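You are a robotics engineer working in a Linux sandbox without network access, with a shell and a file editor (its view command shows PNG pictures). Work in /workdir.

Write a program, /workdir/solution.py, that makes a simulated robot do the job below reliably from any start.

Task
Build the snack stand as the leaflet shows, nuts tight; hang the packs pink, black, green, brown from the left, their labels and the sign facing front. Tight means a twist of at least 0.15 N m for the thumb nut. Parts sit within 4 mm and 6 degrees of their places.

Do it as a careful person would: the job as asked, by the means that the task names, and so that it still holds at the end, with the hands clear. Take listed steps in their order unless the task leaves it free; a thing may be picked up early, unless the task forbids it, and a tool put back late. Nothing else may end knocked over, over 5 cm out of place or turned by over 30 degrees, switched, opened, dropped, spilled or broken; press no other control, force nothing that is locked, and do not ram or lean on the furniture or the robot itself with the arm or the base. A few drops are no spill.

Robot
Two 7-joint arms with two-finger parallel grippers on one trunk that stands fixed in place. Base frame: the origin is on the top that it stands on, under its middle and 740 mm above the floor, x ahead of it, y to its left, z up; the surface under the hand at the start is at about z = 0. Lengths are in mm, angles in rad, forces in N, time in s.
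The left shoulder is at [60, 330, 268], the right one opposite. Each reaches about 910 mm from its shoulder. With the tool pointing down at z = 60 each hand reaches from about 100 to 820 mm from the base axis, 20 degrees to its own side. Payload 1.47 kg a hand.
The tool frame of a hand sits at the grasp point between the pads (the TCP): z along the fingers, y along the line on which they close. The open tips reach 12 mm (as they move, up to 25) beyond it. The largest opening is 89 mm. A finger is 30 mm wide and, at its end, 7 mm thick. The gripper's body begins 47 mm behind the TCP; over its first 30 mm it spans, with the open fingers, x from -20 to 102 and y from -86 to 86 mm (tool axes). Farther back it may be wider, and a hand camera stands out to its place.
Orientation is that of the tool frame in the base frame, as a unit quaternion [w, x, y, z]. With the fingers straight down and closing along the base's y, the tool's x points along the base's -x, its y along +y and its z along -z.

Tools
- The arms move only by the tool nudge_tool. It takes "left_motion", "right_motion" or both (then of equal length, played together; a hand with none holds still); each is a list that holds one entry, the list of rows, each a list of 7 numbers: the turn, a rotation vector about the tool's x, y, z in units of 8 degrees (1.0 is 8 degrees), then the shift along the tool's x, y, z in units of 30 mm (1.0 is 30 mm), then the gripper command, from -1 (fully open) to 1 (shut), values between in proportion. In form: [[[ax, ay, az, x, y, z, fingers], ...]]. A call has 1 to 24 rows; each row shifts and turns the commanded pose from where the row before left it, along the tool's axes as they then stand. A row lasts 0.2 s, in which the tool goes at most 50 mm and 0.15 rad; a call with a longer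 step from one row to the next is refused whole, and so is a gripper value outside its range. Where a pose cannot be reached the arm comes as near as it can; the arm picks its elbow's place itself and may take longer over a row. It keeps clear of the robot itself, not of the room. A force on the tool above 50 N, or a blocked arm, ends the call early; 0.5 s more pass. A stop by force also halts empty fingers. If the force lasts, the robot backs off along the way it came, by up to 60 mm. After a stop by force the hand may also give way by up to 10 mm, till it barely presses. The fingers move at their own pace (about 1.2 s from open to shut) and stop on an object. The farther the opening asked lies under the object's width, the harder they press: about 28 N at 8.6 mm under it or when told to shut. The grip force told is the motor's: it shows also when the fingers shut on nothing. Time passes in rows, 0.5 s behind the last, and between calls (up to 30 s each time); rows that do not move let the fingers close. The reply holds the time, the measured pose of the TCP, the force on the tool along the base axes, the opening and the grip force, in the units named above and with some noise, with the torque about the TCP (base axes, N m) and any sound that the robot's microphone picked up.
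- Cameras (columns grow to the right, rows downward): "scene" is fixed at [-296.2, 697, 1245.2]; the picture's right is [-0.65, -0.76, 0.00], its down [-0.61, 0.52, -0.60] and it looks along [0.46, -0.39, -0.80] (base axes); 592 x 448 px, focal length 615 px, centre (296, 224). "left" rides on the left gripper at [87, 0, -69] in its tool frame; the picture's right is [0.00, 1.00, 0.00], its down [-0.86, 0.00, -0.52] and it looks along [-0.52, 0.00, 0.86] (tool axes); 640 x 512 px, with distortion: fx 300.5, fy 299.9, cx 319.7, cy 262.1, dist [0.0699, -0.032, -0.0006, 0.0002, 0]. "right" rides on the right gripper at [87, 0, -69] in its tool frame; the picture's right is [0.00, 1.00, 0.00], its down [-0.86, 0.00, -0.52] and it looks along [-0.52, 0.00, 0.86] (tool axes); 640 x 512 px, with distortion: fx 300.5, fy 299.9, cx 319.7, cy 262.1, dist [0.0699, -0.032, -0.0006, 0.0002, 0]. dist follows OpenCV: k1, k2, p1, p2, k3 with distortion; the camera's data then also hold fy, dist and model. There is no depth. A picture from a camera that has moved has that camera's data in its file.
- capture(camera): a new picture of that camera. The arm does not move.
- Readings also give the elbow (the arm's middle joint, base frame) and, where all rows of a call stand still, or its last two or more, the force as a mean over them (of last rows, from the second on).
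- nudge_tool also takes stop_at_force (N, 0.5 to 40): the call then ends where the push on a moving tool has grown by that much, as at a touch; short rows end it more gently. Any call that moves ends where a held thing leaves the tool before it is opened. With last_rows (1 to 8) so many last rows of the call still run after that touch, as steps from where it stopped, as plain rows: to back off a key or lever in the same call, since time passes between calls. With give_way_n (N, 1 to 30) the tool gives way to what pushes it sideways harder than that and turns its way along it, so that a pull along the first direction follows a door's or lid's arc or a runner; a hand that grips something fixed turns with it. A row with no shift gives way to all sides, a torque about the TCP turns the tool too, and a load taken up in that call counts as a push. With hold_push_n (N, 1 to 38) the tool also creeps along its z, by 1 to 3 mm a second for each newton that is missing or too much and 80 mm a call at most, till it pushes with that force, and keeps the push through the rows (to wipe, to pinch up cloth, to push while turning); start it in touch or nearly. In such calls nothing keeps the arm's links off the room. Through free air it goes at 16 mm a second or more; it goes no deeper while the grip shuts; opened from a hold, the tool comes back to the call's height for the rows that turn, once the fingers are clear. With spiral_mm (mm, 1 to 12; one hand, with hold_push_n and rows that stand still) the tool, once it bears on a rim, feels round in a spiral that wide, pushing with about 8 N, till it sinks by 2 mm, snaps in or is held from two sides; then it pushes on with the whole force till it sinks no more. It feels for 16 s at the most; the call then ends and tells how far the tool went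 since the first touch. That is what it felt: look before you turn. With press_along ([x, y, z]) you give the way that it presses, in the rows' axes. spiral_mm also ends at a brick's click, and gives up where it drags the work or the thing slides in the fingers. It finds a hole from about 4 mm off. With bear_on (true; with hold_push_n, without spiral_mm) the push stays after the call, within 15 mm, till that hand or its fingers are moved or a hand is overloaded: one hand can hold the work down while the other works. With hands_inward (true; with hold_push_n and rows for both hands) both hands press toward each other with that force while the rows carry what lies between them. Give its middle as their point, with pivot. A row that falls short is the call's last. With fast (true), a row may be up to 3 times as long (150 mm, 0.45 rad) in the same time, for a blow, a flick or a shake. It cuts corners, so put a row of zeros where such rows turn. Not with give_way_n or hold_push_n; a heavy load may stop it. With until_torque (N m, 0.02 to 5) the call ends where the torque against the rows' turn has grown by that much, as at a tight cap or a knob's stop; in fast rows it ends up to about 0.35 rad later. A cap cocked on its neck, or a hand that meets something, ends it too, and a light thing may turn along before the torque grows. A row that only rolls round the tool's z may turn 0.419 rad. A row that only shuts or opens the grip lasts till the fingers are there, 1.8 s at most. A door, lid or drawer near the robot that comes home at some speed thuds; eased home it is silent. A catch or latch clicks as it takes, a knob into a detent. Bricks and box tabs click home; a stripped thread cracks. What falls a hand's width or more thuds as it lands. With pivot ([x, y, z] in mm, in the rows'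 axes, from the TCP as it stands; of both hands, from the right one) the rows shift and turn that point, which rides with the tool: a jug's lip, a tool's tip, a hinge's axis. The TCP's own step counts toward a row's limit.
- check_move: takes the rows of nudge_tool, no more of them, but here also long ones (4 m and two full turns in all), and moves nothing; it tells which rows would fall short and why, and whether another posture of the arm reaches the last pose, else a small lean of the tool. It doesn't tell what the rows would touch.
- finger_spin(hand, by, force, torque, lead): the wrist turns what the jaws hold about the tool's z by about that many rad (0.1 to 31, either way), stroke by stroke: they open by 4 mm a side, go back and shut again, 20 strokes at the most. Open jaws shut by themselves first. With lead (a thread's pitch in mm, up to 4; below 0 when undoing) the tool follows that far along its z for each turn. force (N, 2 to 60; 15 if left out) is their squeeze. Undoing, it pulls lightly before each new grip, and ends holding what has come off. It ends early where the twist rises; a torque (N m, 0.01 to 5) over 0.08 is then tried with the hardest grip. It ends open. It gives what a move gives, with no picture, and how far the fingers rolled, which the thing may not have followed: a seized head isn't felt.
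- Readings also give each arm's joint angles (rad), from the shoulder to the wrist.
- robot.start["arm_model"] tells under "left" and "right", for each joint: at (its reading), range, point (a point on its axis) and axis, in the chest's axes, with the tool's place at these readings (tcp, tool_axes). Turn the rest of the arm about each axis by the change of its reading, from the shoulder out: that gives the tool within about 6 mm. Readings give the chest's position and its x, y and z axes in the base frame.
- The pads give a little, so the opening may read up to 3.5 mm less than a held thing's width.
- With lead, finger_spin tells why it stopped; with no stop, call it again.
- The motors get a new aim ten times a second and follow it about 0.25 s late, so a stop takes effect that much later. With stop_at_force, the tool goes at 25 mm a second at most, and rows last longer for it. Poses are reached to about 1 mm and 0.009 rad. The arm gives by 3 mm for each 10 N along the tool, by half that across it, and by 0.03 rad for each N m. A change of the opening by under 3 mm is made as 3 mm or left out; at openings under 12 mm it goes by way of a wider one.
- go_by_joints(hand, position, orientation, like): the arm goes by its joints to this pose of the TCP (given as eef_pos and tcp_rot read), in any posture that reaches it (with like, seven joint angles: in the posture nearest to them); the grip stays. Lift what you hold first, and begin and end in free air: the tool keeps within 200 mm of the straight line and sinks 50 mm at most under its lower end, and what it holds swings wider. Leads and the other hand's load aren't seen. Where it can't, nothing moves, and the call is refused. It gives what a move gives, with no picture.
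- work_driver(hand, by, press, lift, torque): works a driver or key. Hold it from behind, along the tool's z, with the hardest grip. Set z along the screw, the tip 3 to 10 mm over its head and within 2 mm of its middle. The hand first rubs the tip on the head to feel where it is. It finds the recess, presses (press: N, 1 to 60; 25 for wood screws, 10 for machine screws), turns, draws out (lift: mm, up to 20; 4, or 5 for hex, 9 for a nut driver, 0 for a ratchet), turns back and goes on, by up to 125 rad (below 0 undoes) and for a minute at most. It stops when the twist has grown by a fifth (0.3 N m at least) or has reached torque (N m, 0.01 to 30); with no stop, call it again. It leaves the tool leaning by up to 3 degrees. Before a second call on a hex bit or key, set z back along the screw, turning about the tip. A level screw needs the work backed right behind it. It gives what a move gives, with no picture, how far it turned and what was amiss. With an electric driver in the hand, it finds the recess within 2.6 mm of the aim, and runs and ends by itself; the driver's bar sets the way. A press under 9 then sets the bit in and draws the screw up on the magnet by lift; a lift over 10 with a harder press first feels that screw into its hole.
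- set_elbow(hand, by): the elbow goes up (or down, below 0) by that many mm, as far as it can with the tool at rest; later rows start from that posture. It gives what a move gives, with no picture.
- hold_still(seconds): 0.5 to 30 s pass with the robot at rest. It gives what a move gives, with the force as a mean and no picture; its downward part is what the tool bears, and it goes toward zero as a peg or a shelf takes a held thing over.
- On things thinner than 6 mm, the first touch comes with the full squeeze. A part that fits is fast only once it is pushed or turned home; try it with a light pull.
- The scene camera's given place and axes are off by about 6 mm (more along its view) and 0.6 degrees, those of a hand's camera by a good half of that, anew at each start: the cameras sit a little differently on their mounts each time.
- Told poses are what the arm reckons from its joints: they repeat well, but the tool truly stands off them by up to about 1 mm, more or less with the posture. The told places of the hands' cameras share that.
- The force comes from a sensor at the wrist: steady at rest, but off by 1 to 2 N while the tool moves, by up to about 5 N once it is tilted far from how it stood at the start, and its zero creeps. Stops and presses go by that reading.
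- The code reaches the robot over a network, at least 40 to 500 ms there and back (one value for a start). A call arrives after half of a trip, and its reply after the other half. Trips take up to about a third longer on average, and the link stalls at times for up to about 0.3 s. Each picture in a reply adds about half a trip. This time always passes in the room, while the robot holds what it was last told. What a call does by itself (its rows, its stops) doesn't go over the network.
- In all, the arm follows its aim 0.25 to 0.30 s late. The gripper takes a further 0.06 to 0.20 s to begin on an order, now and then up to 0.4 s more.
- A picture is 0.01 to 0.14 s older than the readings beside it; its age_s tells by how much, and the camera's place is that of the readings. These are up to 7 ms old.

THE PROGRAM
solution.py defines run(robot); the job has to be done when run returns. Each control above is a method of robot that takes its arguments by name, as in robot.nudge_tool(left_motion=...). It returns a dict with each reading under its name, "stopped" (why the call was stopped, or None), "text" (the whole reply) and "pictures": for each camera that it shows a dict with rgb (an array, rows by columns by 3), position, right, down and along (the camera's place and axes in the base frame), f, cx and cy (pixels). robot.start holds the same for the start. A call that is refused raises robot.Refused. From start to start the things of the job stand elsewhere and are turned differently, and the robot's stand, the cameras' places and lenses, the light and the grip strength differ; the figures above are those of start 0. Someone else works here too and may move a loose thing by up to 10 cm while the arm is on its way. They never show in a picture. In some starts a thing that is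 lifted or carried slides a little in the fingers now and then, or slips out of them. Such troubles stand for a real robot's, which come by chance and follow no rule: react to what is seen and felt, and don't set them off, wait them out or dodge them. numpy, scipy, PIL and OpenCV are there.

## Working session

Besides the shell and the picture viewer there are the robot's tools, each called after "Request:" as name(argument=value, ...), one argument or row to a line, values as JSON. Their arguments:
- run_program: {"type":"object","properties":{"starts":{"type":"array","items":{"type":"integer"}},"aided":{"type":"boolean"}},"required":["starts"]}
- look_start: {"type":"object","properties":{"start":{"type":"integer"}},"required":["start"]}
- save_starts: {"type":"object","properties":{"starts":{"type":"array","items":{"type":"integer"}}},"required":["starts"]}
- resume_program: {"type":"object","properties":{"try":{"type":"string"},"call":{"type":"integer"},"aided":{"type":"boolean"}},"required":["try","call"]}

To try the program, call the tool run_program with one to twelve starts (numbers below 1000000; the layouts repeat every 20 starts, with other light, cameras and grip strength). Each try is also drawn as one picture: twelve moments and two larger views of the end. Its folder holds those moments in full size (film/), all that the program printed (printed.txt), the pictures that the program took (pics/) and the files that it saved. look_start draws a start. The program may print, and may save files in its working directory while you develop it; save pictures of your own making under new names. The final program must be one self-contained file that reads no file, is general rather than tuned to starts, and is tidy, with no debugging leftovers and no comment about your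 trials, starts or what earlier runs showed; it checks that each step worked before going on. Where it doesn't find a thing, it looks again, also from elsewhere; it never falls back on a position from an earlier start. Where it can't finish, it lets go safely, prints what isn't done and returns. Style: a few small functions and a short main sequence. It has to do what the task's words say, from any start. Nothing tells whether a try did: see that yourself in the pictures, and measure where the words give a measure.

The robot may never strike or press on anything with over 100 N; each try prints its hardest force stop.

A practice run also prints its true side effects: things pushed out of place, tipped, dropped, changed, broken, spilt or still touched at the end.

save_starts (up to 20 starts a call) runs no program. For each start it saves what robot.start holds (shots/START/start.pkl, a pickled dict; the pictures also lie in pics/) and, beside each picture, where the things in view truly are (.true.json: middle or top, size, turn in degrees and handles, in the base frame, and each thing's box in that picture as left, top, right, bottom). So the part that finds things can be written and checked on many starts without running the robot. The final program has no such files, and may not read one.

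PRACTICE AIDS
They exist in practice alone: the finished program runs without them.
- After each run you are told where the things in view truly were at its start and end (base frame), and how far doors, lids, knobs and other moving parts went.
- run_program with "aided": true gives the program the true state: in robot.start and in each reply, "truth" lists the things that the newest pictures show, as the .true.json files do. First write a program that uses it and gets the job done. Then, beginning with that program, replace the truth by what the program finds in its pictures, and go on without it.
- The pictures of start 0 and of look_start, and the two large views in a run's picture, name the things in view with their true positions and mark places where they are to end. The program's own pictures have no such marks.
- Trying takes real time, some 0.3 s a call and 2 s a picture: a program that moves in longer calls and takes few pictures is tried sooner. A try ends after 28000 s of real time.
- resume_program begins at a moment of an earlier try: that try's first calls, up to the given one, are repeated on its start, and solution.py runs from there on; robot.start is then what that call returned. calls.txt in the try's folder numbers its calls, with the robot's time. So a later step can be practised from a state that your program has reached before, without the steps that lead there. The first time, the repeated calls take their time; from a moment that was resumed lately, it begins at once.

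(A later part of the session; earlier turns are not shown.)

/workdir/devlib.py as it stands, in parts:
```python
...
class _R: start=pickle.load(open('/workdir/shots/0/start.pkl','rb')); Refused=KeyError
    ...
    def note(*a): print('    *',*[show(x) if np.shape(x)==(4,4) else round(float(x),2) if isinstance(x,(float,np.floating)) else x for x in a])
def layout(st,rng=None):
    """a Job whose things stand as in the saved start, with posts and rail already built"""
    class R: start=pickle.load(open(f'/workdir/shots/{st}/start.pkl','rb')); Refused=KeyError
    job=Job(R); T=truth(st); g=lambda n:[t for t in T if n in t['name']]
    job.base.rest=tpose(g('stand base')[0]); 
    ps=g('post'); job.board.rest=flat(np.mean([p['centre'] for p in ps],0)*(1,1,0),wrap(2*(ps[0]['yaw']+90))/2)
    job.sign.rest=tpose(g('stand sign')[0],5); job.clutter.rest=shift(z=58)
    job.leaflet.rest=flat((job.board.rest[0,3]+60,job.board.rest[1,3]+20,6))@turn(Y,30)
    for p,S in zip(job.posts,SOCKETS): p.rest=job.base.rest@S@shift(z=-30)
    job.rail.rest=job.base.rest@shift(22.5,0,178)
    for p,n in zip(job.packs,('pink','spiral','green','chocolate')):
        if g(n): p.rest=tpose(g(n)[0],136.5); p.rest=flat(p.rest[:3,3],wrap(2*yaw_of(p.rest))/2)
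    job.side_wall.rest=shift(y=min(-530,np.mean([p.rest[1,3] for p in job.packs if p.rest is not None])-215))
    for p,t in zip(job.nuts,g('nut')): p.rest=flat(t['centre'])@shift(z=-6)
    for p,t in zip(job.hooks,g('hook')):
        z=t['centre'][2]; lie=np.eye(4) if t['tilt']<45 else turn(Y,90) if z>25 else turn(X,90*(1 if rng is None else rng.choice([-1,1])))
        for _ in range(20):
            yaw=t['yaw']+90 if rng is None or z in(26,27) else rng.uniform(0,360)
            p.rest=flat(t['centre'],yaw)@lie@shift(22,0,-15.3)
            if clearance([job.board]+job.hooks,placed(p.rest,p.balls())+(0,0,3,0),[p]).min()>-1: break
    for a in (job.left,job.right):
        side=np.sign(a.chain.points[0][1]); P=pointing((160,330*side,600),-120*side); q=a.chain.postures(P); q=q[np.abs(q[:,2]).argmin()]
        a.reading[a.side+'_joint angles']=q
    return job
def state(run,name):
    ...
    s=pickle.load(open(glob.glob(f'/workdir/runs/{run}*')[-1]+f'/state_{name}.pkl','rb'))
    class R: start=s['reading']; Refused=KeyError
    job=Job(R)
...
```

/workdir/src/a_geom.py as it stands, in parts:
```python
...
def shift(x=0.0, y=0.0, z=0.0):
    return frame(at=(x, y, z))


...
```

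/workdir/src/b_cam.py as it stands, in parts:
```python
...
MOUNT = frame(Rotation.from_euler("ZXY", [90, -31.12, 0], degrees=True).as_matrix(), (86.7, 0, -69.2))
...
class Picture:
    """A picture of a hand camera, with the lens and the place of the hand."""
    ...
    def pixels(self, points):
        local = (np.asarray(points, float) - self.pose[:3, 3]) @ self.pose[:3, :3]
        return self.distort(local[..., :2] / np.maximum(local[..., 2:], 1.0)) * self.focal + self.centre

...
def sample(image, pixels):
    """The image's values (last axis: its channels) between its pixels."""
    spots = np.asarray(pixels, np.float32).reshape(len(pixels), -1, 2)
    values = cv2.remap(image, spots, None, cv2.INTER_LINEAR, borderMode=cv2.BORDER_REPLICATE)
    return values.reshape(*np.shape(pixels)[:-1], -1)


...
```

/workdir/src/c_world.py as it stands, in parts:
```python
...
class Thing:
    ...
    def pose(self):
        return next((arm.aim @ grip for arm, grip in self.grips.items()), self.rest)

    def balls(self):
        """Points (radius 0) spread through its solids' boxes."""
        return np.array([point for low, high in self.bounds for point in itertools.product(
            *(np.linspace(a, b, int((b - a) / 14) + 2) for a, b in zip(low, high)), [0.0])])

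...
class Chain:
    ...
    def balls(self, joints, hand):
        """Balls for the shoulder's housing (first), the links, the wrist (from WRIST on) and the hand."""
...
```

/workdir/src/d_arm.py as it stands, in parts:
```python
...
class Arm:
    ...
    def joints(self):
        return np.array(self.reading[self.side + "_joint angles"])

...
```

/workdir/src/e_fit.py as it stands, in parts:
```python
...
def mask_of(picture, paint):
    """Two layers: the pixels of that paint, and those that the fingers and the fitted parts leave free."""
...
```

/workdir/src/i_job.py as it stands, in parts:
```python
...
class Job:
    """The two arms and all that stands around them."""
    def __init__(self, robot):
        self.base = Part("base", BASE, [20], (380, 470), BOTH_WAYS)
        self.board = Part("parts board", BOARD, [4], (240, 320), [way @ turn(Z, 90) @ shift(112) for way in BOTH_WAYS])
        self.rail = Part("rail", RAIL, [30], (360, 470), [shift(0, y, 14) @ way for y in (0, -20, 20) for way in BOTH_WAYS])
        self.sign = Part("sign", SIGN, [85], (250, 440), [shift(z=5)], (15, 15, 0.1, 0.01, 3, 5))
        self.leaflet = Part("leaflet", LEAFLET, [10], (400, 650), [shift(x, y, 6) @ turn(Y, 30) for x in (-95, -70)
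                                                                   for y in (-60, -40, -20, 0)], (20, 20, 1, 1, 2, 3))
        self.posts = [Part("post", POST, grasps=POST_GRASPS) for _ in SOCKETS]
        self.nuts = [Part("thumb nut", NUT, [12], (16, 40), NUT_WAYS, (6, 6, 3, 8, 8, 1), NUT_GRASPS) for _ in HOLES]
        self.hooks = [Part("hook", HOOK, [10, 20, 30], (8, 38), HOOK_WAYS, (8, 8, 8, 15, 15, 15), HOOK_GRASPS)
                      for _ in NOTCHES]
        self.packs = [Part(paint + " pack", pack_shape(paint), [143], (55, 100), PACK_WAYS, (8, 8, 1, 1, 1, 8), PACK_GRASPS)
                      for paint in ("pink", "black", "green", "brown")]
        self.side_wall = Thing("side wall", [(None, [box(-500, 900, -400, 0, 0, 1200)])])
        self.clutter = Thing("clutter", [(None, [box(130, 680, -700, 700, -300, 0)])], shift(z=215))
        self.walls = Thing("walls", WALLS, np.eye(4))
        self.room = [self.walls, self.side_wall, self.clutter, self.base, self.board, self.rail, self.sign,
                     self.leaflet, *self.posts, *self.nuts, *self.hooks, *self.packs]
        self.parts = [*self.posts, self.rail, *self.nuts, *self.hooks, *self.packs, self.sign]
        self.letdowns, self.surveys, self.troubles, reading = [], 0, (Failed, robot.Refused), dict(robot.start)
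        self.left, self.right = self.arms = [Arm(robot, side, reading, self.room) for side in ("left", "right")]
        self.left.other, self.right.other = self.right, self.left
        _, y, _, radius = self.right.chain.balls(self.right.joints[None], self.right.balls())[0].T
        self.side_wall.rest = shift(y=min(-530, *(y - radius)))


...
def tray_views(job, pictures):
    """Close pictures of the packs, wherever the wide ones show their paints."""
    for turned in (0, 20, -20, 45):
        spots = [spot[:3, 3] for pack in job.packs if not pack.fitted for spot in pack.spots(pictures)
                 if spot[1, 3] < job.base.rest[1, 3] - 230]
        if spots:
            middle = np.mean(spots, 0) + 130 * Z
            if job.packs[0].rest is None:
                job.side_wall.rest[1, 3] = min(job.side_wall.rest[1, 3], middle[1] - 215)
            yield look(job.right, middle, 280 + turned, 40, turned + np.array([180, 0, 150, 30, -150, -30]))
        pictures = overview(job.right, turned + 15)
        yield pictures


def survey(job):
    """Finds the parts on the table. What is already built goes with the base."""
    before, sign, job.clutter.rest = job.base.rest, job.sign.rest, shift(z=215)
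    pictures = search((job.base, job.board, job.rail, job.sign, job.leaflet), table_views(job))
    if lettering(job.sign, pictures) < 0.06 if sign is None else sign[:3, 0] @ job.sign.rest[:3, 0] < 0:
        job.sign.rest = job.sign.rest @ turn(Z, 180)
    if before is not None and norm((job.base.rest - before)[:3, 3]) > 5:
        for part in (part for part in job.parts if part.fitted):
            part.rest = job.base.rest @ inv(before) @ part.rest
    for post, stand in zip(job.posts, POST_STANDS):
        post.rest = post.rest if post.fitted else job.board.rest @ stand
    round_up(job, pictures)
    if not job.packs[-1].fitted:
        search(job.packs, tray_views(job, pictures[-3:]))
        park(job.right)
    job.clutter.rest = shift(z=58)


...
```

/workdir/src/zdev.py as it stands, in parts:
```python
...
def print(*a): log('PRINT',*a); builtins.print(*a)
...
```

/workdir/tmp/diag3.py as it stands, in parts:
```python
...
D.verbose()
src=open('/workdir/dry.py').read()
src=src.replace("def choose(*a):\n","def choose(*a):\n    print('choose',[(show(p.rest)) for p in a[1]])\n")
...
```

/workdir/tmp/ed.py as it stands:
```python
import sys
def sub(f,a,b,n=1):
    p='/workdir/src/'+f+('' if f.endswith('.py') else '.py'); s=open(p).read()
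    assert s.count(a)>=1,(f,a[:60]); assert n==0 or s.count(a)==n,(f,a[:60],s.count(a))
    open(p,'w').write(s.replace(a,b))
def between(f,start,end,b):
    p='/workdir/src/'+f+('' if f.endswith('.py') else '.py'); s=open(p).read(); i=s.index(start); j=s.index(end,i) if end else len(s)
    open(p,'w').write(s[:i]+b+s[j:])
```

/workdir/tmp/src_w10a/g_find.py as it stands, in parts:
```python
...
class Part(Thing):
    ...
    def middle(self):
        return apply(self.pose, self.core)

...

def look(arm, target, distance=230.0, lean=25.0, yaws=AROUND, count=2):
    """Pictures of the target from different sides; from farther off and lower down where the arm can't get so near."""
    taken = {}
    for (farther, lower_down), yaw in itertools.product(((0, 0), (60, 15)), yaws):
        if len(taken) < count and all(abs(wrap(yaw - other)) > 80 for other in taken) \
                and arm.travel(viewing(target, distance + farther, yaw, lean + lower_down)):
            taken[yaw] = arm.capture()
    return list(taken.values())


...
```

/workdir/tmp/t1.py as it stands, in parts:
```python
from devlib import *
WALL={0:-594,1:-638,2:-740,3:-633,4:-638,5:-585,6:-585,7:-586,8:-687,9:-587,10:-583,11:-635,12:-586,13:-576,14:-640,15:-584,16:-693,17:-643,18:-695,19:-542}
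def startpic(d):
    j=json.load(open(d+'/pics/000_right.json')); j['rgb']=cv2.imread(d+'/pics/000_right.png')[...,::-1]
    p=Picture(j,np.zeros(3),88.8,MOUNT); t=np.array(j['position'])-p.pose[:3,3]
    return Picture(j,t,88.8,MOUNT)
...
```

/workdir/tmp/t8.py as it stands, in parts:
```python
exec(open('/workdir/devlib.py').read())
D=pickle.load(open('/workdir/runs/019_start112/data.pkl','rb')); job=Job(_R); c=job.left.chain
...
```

View /workdir/tmp/a.png

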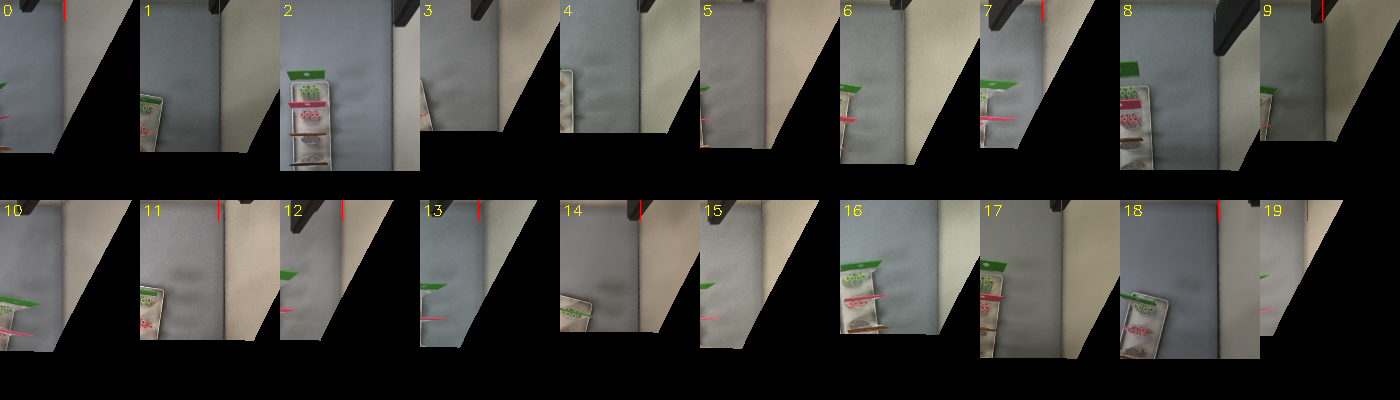

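```bash
cd /workdir && cat > tmp/e1.py <<'E'
from ed import *
sub('i_job',"1200)])])\n        self.clutter","1200)])])\n        self.clutter")
sub('i_job','''        _, y, _, radius = self.right.chain.balls(self.right.joints[None], self.right.balls())[0].T
        self.side_wall.rest = shift(y=min(-530, *(y - radius)))
''','''        self.side_wall.rest = shift(y=wall_foot(Picture(reading["pictures"]["right"], self.right.pose[:3, 3], 89, MOUNT)))
''')
sub('i_job','''            if job.packs[0].rest is None:
                job.side_wall.rest[1, 3] = min(job.side_wall.rest[1, 3], middle[1] - 215)
''','')
sub('i_job','shift(z=215))\n        self.walls','shift(z=202))\n        self.walls')
sub('i_job','job.sign.rest, shift(z=215)','job.sign.rest, shift(z=202)')
sub('g_find','''def look(arm, target''','''def wall_foot(picture):
    """The y, on the safe side, at which the table's tint gives way to that of the wall on the right."""
    ys = np.arange(-500.0, -800, -3)
    strip = np.array([[(x, y, 0) for y in ys] for x in range(500, 640, 5)])
    red, _, blue = np.median(sample(picture.even, picture.pixels(strip)), 0).T
    steps = (red / blue)[4:] - (red / blue)[:-4]
    return ys[2 + steps.argmax()] + 14 if steps.max() > 0.05 else -530.0


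def look(arm, target''')
E
PYTHONPATH=tmp python tmp/e1.py; cat > tmp/t2.py <<'E'
from devlib import *
sys.path.insert(0,'tmp'); from t1 import startpic,WALL
E={}
for d in glob.glob('runs/*_start*')+[f'shots/{l}' for l in range(20)]:
    st=int(d.split('start')[-1].split('/')[-1])
    if not os.path.exists(d+'/pics/000_right.png') or st==0 and 'runs' in d or '035' in d: continue
    p=startpic(d)
    ys = np.arange(-500.0, -800, -3)
    strip = np.array([[(x, y, 0) for y in ys] for x in range(500, 640, 5)])
    red, _, blue = np.median(sample(p.even, p.pixels(strip)), 0).T
    steps = (red / blue)[4:] - (red / blue)[:-4]
    rest=steps[np.abs(np.arange(len(steps))-steps.argmax())>7].max()
    E[st]=(round(wall_foot(p)-WALL[st%20]),round(float(steps.max()),2),round(float(rest),2))
print(len(E)); a=np.array(list(E.values())); print(np.percentile(a,[0,5,50,95,100],axis=0)); print({k:v for k,v in E.items() if not -2<v[0]<30})
E
./py tmp/t2.py
```

```text
73
[[-33.     0.15   0.01]
 [  2.6    0.16   0.01]
 [ 14.     0.17   0.01]
 [ 23.8    0.19   0.03]
 [131.     0.27   0.17]]
{142: (131, 0.17, 0.17), 148: (45, 0.15, 0.07), 8: (-33, 0.16, 0.06)}
```

```bash
cd /workdir && cat > tmp/e1.py <<'E'
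from ed import *
between('g_find','    strip = np.array([[(x, y, 0)','\n\ndef look(','''    pixels = picture.pixels([[(x, y, 0) for y in ys] for x in range(300, 660, 5)])
    red, _, blue = sample(picture.even + 0.01, pixels).T
    warmth, free = red / blue, sample(mask_of(picture, "white"), pixels).T[1]
    votes = ((warmth[4:] - warmth[:-4] > 0.08) * free[4:] * free[:-4]).sum(1)
    return ys[2 + np.convolve(votes, np.ones(3), "same").argmax()] + 14 if votes.max() > 10 else -530.0
''')
E
PYTHONPATH=tmp python tmp/e1.py; cat > tmp/t2.py <<'E'
from devlib import *
sys.path.insert(0,'tmp'); from t1 import startpic,WALL
E={}
for d in glob.glob('runs/*_start*')+[f'shots/{l}' for l in range(20)]:
    st=int(d.split('start')[-1].split('/')[-1])
    if not os.path.exists(d+'/pics/000_right.png') or st==0 and 'runs' in d or '035' in d: continue
    picture=p=startpic(d)
    ys = np.arange(-500.0, -800, -3)
    pixels = picture.pixels([[(x, y, 0) for y in ys] for x in range(300, 660, 5)])
    red, _, blue = sample(picture.even + 0.01, pixels).T
    warmth, free = red / blue, sample(mask_of(picture, "white"), pixels).T[1]
    steps = ((warmth[4:] - warmth[:-4] > 0.08) * free[4:] * free[:-4]).sum(1)
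    rest=steps[np.abs(np.arange(len(steps))-steps.argmax())>7].max()
    E[st]=(round(wall_foot(p)-WALL[st%20]),round(float(steps.max()),2),round(float(rest),2))
print(len(E)); a=np.array(list(E.values())); print(np.percentile(a,[0,5,50,95,100],axis=0)); print({k:v for k,v in E.items() if not 2<v[0]<26 or v[2]>v[1]/2})
E
./py tmp/t2.py
```

```text
73
[[-1.   36.    0.  ]
 [ 4.2  45.68  0.  ]
 [14.   69.51  0.  ]
 [23.   72.    6.6 ]
 [29.   72.   14.  ]]
{173: (0, 46.0, 0.0), 11: (-1, 70.44, 0.0), 13: (0, 50.0, 0.0), 19: (29, 36.0, 0.0)}
```

```bash
cd /workdir && python - <<'E'
s=open('/workdir/dry.py').read()
import re
s=re.sub(r"wall=job.side_wall.rest; job.side_wall.rest=Job.*?; job.clutter.rest=shift\(z=215\)","wall=job.side_wall.rest; job.clutter.rest=shift(z=202)",s)
open('/workdir/dry.py','w').write(s)
s=open('/workdir/devlib.py').read()
s=re.sub(r"    job.side_wall.rest=shift\(y=min.*\n","    job.side_wall.rest=shift(y=WALL[st]+float(os.environ.get('WALL',25)))\n",s)
s=s.replace("def layout(","WALL={0:-594,1:-638,2:-740,3:-633,4:-638,5:-585,6:-585,7:-586,8:-687,9:-587,10:-583,11:-635,12:-586,13:-576,14:-640,15:-584,16:-693,17:-643,18:-695,19:-542}\ndef layout(")
s=s.replace("class R: start=s['reading']; Refused=KeyError","class R: start={**_R.start,**s['reading']}; Refused=KeyError")
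open('/workdir/devlib.py','w').write(s)
E
grep -n "clutter" dry.py | cut -c1-250; WALL=28 ./dryall -1,2,6,11,12,13,14,15 2>&1 | cut -c1-300
```

```text
24:                if t.rest is not None and not t.grips and t is not s.part and t.name!='clutter': s.worst=min(s.worst,(round(clearance([t],b).min()),t.name))
80:        r=pickle.load(open(f'/workdir/shots/{st}/start.pkl','rb')); F.part=None; F.views=[]; wall=job.side_wall.rest; job.clutter.rest=shift(z=202)
86:        out.append(f'survey{F.views} {g0} {q.round(1)} n{F.n} wall{wall[1,3]:.0f}'); job.clutter.rest=shift(z=58)
0 survey[1, 1, 1, 1, 1, 1, 2] [42, -13] [-0.8 -1.4 -0.   2.7  0.4  1.7  1.9] n14 wall-566 2:L0 2sign 6:L-0 3rail 11:L-0 2rail slack0.05 12:L-10 2rail slack0.05 13:L-0 2rail 14:L-0 2rail 15:L0 16side 9s
1 survey[1, 1, 1, 1, 1, 1, 2] [42, 8] [-0.9 -1.5 -0.   2.8  0.3  1.7  2.3] n19 wall-610 2:L-0 11sign v[1] 6:L-0 3rail 11:L-0 2rail 12:L-5 2rail slack0.07 13:L-0 2rail 14:L-0 2rail slack0.08 15:L0 42base 13s
2 survey[1, 1, 1, 1, 1, 1, 2] [42, 8] [-0.9 -1.1 -0.1  2.7  0.3  1.3  2.1] n24 wall-712 2:L0 2sign 6:L-0 3rail 11:L-0 2rail 12:L-0 2rail 13:L-0 2rail 14:L-0 2rail 15:L0 42base 16s
3 survey[1, 1, 1, 1, 1, 1, 2] [12, 8] [-0.4 -1.5 -0.   2.8  0.1  1.5  2.7] n17 wall-605 2:L0 1sign 6:L-0 3rail 11:L-0 2rail 12:L-0 2rail slack0.08 13:L-0 2rail 14:L-0 2rail 15:L0 42base 16s
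4 survey[1, 1, 1, 1, 1, 1, 2] [42, 8] [-0.4 -1.3 -0.   2.8  0.1  1.3  2.7] n16 wall-610 2:L0 2sign 6:L-0 3rail 11:L-0 2rail 12:L-0 2rail 13:L-0 2rail 14:L-0 2rail 15:L0 42base 54s
5 survey[1, 1, 1, 1, 1, 1, 2] [42, -24] [-0.8 -1.3 -0.   2.7  0.4  1.6  1.9] n14 wall-557 2:L0 2sign 6:L-0 3rail 11:L-0 2rail 12:L-5 2rail slack0.04 13:L-0 2rail 14:L-0 2rail 15:L0 8side 12s
6 survey[1, 1, 1, 1, 1, 1, 2] [42, -22] [-0.9 -1.3 -0.   2.7  0.4  1.7  1.8] n14 wall-557 2:L0 2sign 6:L-0 3rail 11:L-0 2rail 12:L15 2rail slack0.07 13:L-0 2rail 14:L-0 2rail 15:L0 42base 12s
7 survey[1, 1, 1, 1, 1, 1, 2] [41, -23] [-0.9 -1.3  0.   2.7  0.4  1.6  1.8] n14 wall-558 2:L0 2sign 6:L-0 3rail 11:L-0 2rail 12:L-10 2rail slack0.04 13:L-0 2rail 14:L-0 2rail 15:L0 8side 9s
8 survey[1, 1, 1, 1, 1, 1, 2] [42, 8] [-0.8 -1.3 -0.1  2.7  0.2  1.5  2.3] n18 wall-659 2:L0 2sign 6:L-0 3rail 11:L-0 2rail 12:L-0 2rail 13:L-0 2rail 14:L-0 2rail 15:L0 42base 13s
9 the right arm finds no free way back [1, 1, 1, 0, 0, 0] 
    from [ 417. -365.  259.] [-1.61 -1.12  1.    2.26  0.87  1.67  2.24] gap [6.] [('walls', 6), ('clutter', 8)] raised 3
    to [ 160. -330.  600.] z[-0.  0. -1.] postures 9 plain 8 choices 8 [-0.01 -0.65  0.    1.34  0.    2.45  1.04] [] raised 0
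10 survey[1, 1, 1, 1, 1, 1, 2] [42, -17] [-0.8 -1.3 -0.1  2.7  0.3  1.7  1.8] n14 wall-555 2:L0 1sign 6:L-0 3rail 11:L-0 2rail slack0.08 12:L20 2rail slack0.05 13:L-0 2rail 14:L-0 2rail slack0.08 15:L0 6side 9s
11 survey[1, 1, 1, 1, 1, 1, 2] [42, 8] [-0.5 -1.5 -0.1  2.8  0.2  1.5  2.6] n14 wall-607 2:L0 1sign 6:L-0 3rail 11:L-0 2rail 12:L-0 2rail slack0.04 13:L-0 2rail 14:L-0 2rail 15:L0 42base 11s
12 survey[1, 1, 1, 1, 1, 1, 2] [42, -15] [-0.5 -1.5  0.2  2.8  0.3  1.5  2.7] n13 wall-558 2:L0 2sign 6:L-0 3rail 11:L-0 2rail 12:L-10 2rail slack0.04 13:L-0 2rail 14:L-0 2rail 15:L0 8side 15s
13 survey[1, 1, 1, 1, 1, 1, 2] [42, -33] [-0.8 -1.3  0.   2.7  0.4  1.6  1.9] n16 wall-548 2:L0 1sign 6:L-0 3rail 11:L-0 2rail 12:L-10 2rail slack0.04 13:L-0 2rail 14:L-0 2rail 15:L0 25side 9s
14 survey[1, 1, 1, 1, 1, 1, 2] [42, 8] [-0.8 -1.5 -0.1  2.8  0.2  1.6  2.4] n19 wall-612 2:L-0 1sign v[1] 6:L0 3rail 11:L-0 2rail 12:L-0 2rail slack0.04 13:L-0 1othe 14:L-0 2rail 15:L-0 26side 65s
15 survey[1, 1, 1, 1, 1, 1, 2] [42, -12] [-0.8 -1.3 -0.   2.7  0.4  1.6  1.9] n14 wall-556 2:L0 1sign 6:L-0 3rail 11:L-0 2rail 12:L-5 2rail slack0.04 13:L-0 2rail 14:L-0 2rail 15:L0 34side 12s
16 survey[1, 1, 1, 1, 1, 1, 2] [42, 8] [-0.6 -1.2 -0.   2.7  0.2  1.3  2.4] n22 wall-665 2:L0 2sign 6:L-0 3rail 11:L-0 2rail 12:L-0 2rail 13:L-0 2rail 14:L-0 2rail 15:L0 42base 15s
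17 survey[1, 1, 1, 1, 1, 1, 2] [31, 9] [-0.4 -1.4 -0.   2.8  0.1  1.4  2.7] n17 wall-615 2:L-0 23sign v[1] 6:L-0 3rail 11:L-0 2rail 12:L-0 2rail slack0.09 13:L-0 2rail 14:L-0 2rail 15:L0 42base 15s
18 survey[1, 1, 1, 1, 1, 1, 2] [42, 9] [-0.9 -1.2 -0.1  2.7  0.3  1.4  2.2] n26 wall-667 2:L0 1sign 6:L-0 3rail 11:L-0 2rail 13:L-0 2rail 14:L-0 2rail 15:L0 42base 16s
19 survey[1, 1, 1, 1, 1, 1, 2] [42, 7] [-0.4 -1.5  0.3  2.8  0.4  1.5  2.8] n13 wall-514 2:L0 1sign 6:L-0 3rail 11:L-0 2rail 12:L-0 2rail slack0.06 13:L-0 2rail 14:L-0 2rail 15:L0 21side 13s
```

```bash
cd /workdir && wc -l src/*.py && cat src/d_arm.py
```

```text
   74 src/a_geom.py
  159 src/b_cam.py
  225 src/c_world.py
  231 src/d_arm.py
   63 src/dev0.py
  117 src/e_fit.py
   35 src/f_parts.py
   94 src/g_find.py
  201 src/h_hands.py
  202 src/i_job.py
  232 src/j_small.py
   92 src/k_main.py
   24 src/kin0.py
   79 src/zdev.py
 1828 total


# ---------------------------------------------------------------- moving the arms

class Failed(Exception):
    """A step did not work out."""


class Arm:
    """One arm with its gripper and its camera."""

    def __init__(self, robot, side, reading, room):
        self.robot, self.side, self.reading, self.room = robot, side, reading, room
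        self.chain = Chain(reading["arm_model"][side], frame(np.array(reading["chest axes"]).T, reading["chest position"]))
        self.aim, self.asked = self.pose, self.width
        self.mount, self.other, self.narrowest = MOUNT, None, -np.inf

    @property
    def pose(self):
        w, x, y, z = self.reading[self.side + "_tcp_rot"]
        return frame(Rotation.from_quat([x, y, z, w]).as_matrix(), self.reading[self.side + "_eef_pos"])

    @property
    def here(self):
        """The pose as measured in place and as asked in turn: the wrist's small error of turn outlasts straight moves."""
        return frame(self.aim[:3, :3], self.pose[:3, 3])

    @property
    def joints(self):
        return np.array(self.reading[self.side + "_joint angles"])

    @property
    def width(self):
        return self.reading[self.side + "_grip_width"]

    @property
    def force(self):
        return np.array(self.reading[self.side + "_ft_force"])

    @property
    def torque(self):
        return np.array(self.reading[self.side + "_wrist_torque"])

    def call(self, control, **arguments):
        """Runs a control of the robot and tells why it stopped, if it did."""
        self.reading.update(getattr(self.robot, control)(**arguments))
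        return self.reading["stopped"]

    def feel(self):
        """Notices when the hand has lost what it held."""
        if self.width < self.narrowest:
            self.narrowest = -np.inf
            for thing in (thing for thing in self.room if self in thing.grips):
                thing.rest = thing.pose
                del thing.grips[self]
            raise Failed(f"it slipped from the {self.side} hand")

    def capture(self):
        screens = [(thing, thing.pose, thing.solids) for thing in self.room if thing.pose is not None and thing.shape[0][0]]
        screens.append((None, self.other.pose, finger_solids(self.other.width)))
        data = self.robot.capture(camera=self.side)["pictures"][self.side]
        return Picture(data, self.pose[:3, 3], self.width, self.mount, screens)

    def move(self, pose, step=30.0, **options):
        return move({self: pose}, step, **options)

    def grip(self, opening):
        play({self: [(self.aim, opening)]})

    def balls(self):
        """The hand and what it holds, in the tool frame."""
        return np.vstack([placed(thing.grips[self], thing.balls()) for thing in self.room if self in thing.grips]
                         + [hand_balls(self.width)])

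    def gaps(self, joints):
        """The clearance of each posture to the room, the other arm and the arm's own column and shoulder."""
        balls = self.chain.balls(joints, self.balls())
        other = self.other.chain.balls(self.other.joints[None], self.other.balls())[0]
        other = other[(other[:, 3] > 5) | (np.arange(len(other)) % 5 == 0)]
        housing = norm(balls[:, WRIST:, :3] - balls[:, :1, :3]) - balls[:, WRIST:, 3] - balls[:, :1, 3] - 16
        return np.min([clearance(self.room, balls).min(1), housing.min(1), apart(balls[:, WRIST:], self.chain.column),
                       apart(balls, np.vstack([other + (0, 0, 0, 15), self.other.chain.column]))], 0)

    def choices(self, pose, then=(), least_slack=0.04):
        """Postures for the pose, best first, from which the straight moves to the next poses work too."""
        start = joints = self.chain.postures(pose)
        if not len(start):
            return start
        good, slack = self.gaps(start) > 3, self.chain.slack(start)
        for before, after in zip((pose, *then), then):
            for point in between(before, after, stages(before, after, 30.0)):
                joints, reached = self.chain.solve(point, joints)
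                slack, good = np.minimum(slack, self.chain.slack(joints)), good & reached
            good &= clearance(self.room, self.chain.balls(joints, np.zeros((0, 4)))).min(1) > 3
        cost = (np.abs(start[:, 2]) + 0.3 * np.abs(start[:, 4]) + 0.25 * np.abs(start - self.joints).sum(1)
                + 8 * np.maximum(0, 0.3 - slack))
        order = np.argsort(cost)
        return start[order[(good & (slack > least_slack))[order]]]

    def is_clear(self, start, end, margin, upright):
        """Whether the straight way in joint space is free, and keeps the tool's lean where that is asked."""
        way = np.linspace(start, end, int(np.abs(end - start).max() / 0.05) + 3)
        tools = self.chain.forward(way)[0]
        leans = np.degrees(np.arccos(np.clip(-tools[:, 2, 2], -1, 1)))
        if upright and leans.max() > leans[[0, -1]].max() + 20:
            return False
        from_ends = np.minimum(norm(tools[:, :3, 3] - tools[0, :3, 3]), norm(tools[:, :3, 3] - tools[-1, :3, 3]))
        needed = np.minimum(margin, self.gaps(way[[0, -1]]).min() - 1.5 + 0.15 * from_ends)
        return all((self.gaps(way[k::4]) >= needed[k::4]).all() for k in (2, 0, 1, 3) if k < len(way))

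    def raised(self, joints):
        """Some free postures like this one with the hand higher."""
        pose, found = self.chain.forward(joints[None])[0][0], []
        for height in range(60, 301, 60):
            (joints,), (reached,) = self.chain.solve(shift(z=height) @ pose, [joints])
            if not reached or self.chain.slack(joints) < 0.02:
                break
            found += [joints] if self.gaps(joints[None])[0] > 5 else []
        return found

    def route(self, goal, margin, upright):
        """Postures that lead to the goal through free air, or None. Ways are grown from both ends till two of them meet."""
        def clear(start, end):
            return self.is_clear(start, end, margin, upright)

        outward = [[self.joints]] + [[self.joints, up] for up in self.raised(self.joints) if clear(self.joints, up)]
        inward = [[goal]] + [[up, goal] for up in self.raised(goal) if clear(up, goal)]
        for i, j in sorted(np.ndindex(len(outward), len(inward)), key=sum):
            if clear(outward[i][-1], inward[j][0]):
                return outward[i][1:] + inward[j]
        dice = np.random.default_rng(0)
        for spread in np.linspace(0.2, 1, 200):
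            first, last = (ways[dice.integers(len(ways))] for ways in (outward, inward))
            via = first[-1] + dice.uniform() * (last[0] - first[-1])
            pose = frame(at=dice.normal(0, 110 * spread, 3)) @ self.chain.forward(via[None])[0][0]
            (via,), (reached,) = self.chain.solve(pose, [via + dice.normal(0, 0.4 * spread, 7)])
            if reached and self.chain.slack(via) > 0.1 and self.gaps(via[None])[0] > margin:
                there, onward = clear(first[-1], via), clear(via, last[0])
                if there and onward:
                    return first[1:] + [via] + last
                outward += [first + [via]] * there
                inward += [[via] + last] * onward
        return None

    def swing(self, goal, pose=None):
        """Goes to a posture by the joints, in legs short enough for the robot to accept them."""
        start = self.joints
        tools, span = self.chain.forward(np.linspace(start, goal, 9))[0], np.abs(goal - start).max()
        bulge = tools[:, :3, 3] - np.linspace(tools[0, :3, 3], tools[-1, :3, 3], 9)
        if pose is None and span < 0.03:
            return
        if norm(bulge).max() < 130 and tools[:, 2, 3].min() > tools[[0, -1], 2, 3].min() - 30:
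            end = tools[-1] if pose is None else pose
            x, y, z, w = map(float, Rotation.from_matrix(end[:3, :3]).as_quat())
            try:
                stopped = self.call("go_by_joints", hand=self.side, position=end[:3, 3].tolist(),
                                    orientation=[w, x, y, z], like=goal.tolist())
            except self.robot.Refused:
                if span < 0.25:
                    raise
            else:
                self.aim = self.pose if stopped else end
                if stopped:
                    raise Failed(stopped)
                return self.feel()
        self.swing((start + goal) / 2)
        self.swing(goal, pose)

    def travel(self, pose, then=(), upright=False):
        """Goes to the pose through free air, in a posture that suits the moves after it. Tells whether it could."""
        for goal in self.choices(pose, then)[:5]:
            legs = self.route(goal, 15.0, upright)
            if legs:
                try:
                    for leg in legs[:-1]:
                        self.swing(leg)
                    self.swing(goal, pose)
                    return True
                except self.robot.Refused:
                    continue
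        return False


def nearest_on(way, pose):
    """The pose on a way of straight pieces that is nearest to this one."""
    found = []
    for start, end in zip(way, way[1:]):
        piece, got = (np.r_[other[:3, 3] - start[:3, 3], untwist(inv(start) @ other)[3:]] for other in (end, pose))
        piece *= np.clip(piece @ got / max(piece @ piece, 1e-6), 0 if found else -20, 1)
        found.append((norm(got - piece), frame(at=piece[:3]) @ start @ twist(np.r_[0, 0, 0, piece[3:]])))
    return min(found, key=lambda entry: entry[0])[1]


def play(motions, **options):
    """Plays each arm's (pose, opening) steps as rows, together. Tells why they stopped, where the options ask for a stop."""
    leader = next(iter(motions))
    for first in range(0, len(motions[leader]), 24):
        ways, rows = {}, {}
        for arm, steps in motions.items():
            poses, openings = zip(*steps[first:first + 24])
            ways[arm], arm.asked = (arm.aim, *poses), openings[-1]
            changes = np.array([untwist(inv(before) @ after) for before, after in zip(ways[arm], poses)])
            fingers = 1 - np.array(openings) / 44.5
            rows[arm.side + "_motion"] = [np.c_[changes[:, 3:] / 8, changes[:, :3] / 30, fingers].tolist()]
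        stopped = leader.call("nudge_tool", **rows, **options)
        for arm, way in ways.items():
            arm.aim = nearest_on(way, arm.pose) if stopped else way[-1]
            off = untwist(inv(arm.aim) @ arm.pose)
            if norm(off[:3]) > 2.5 + 0.5 * norm(arm.force) or norm(off[3:]) > 1.5 + 3 * norm(arm.torque):
                note("re-based", off)
                arm.aim = arm.pose
        for arm in ways:
            arm.feel()
        if stopped and not options:
            raise Failed(stopped)
        if stopped:
            return stopped
    return None


def move(goals, step=30.0, **options):
    """Moves hands straight to their goals, together."""
    count = max(stages(arm.aim, goal, step) for arm, goal in goals.items())
    return play({arm: [(pose, arm.asked) for pose in between(arm.aim, goal, count)] for arm, goal in goals.items()}, **options)


def viewing(target, distance, yaw, lean=0.0, above=15.0):
    """The tool pose whose camera sees the target clear of the fingers, along a ray that leans so far from the plumb."""
    pose = pointing((0, 0, 0), yaw, 31.1 - above - lean)
    ray = flat((0, 0, 0), yaw)[:3, :3] @ (np.sin(np.radians(lean)), 0, -np.cos(np.radians(lean)))
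    return frame(pose[:3, :3], np.asarray(target) - distance * ray - apply(pose, MOUNT[:3, 3]))
```

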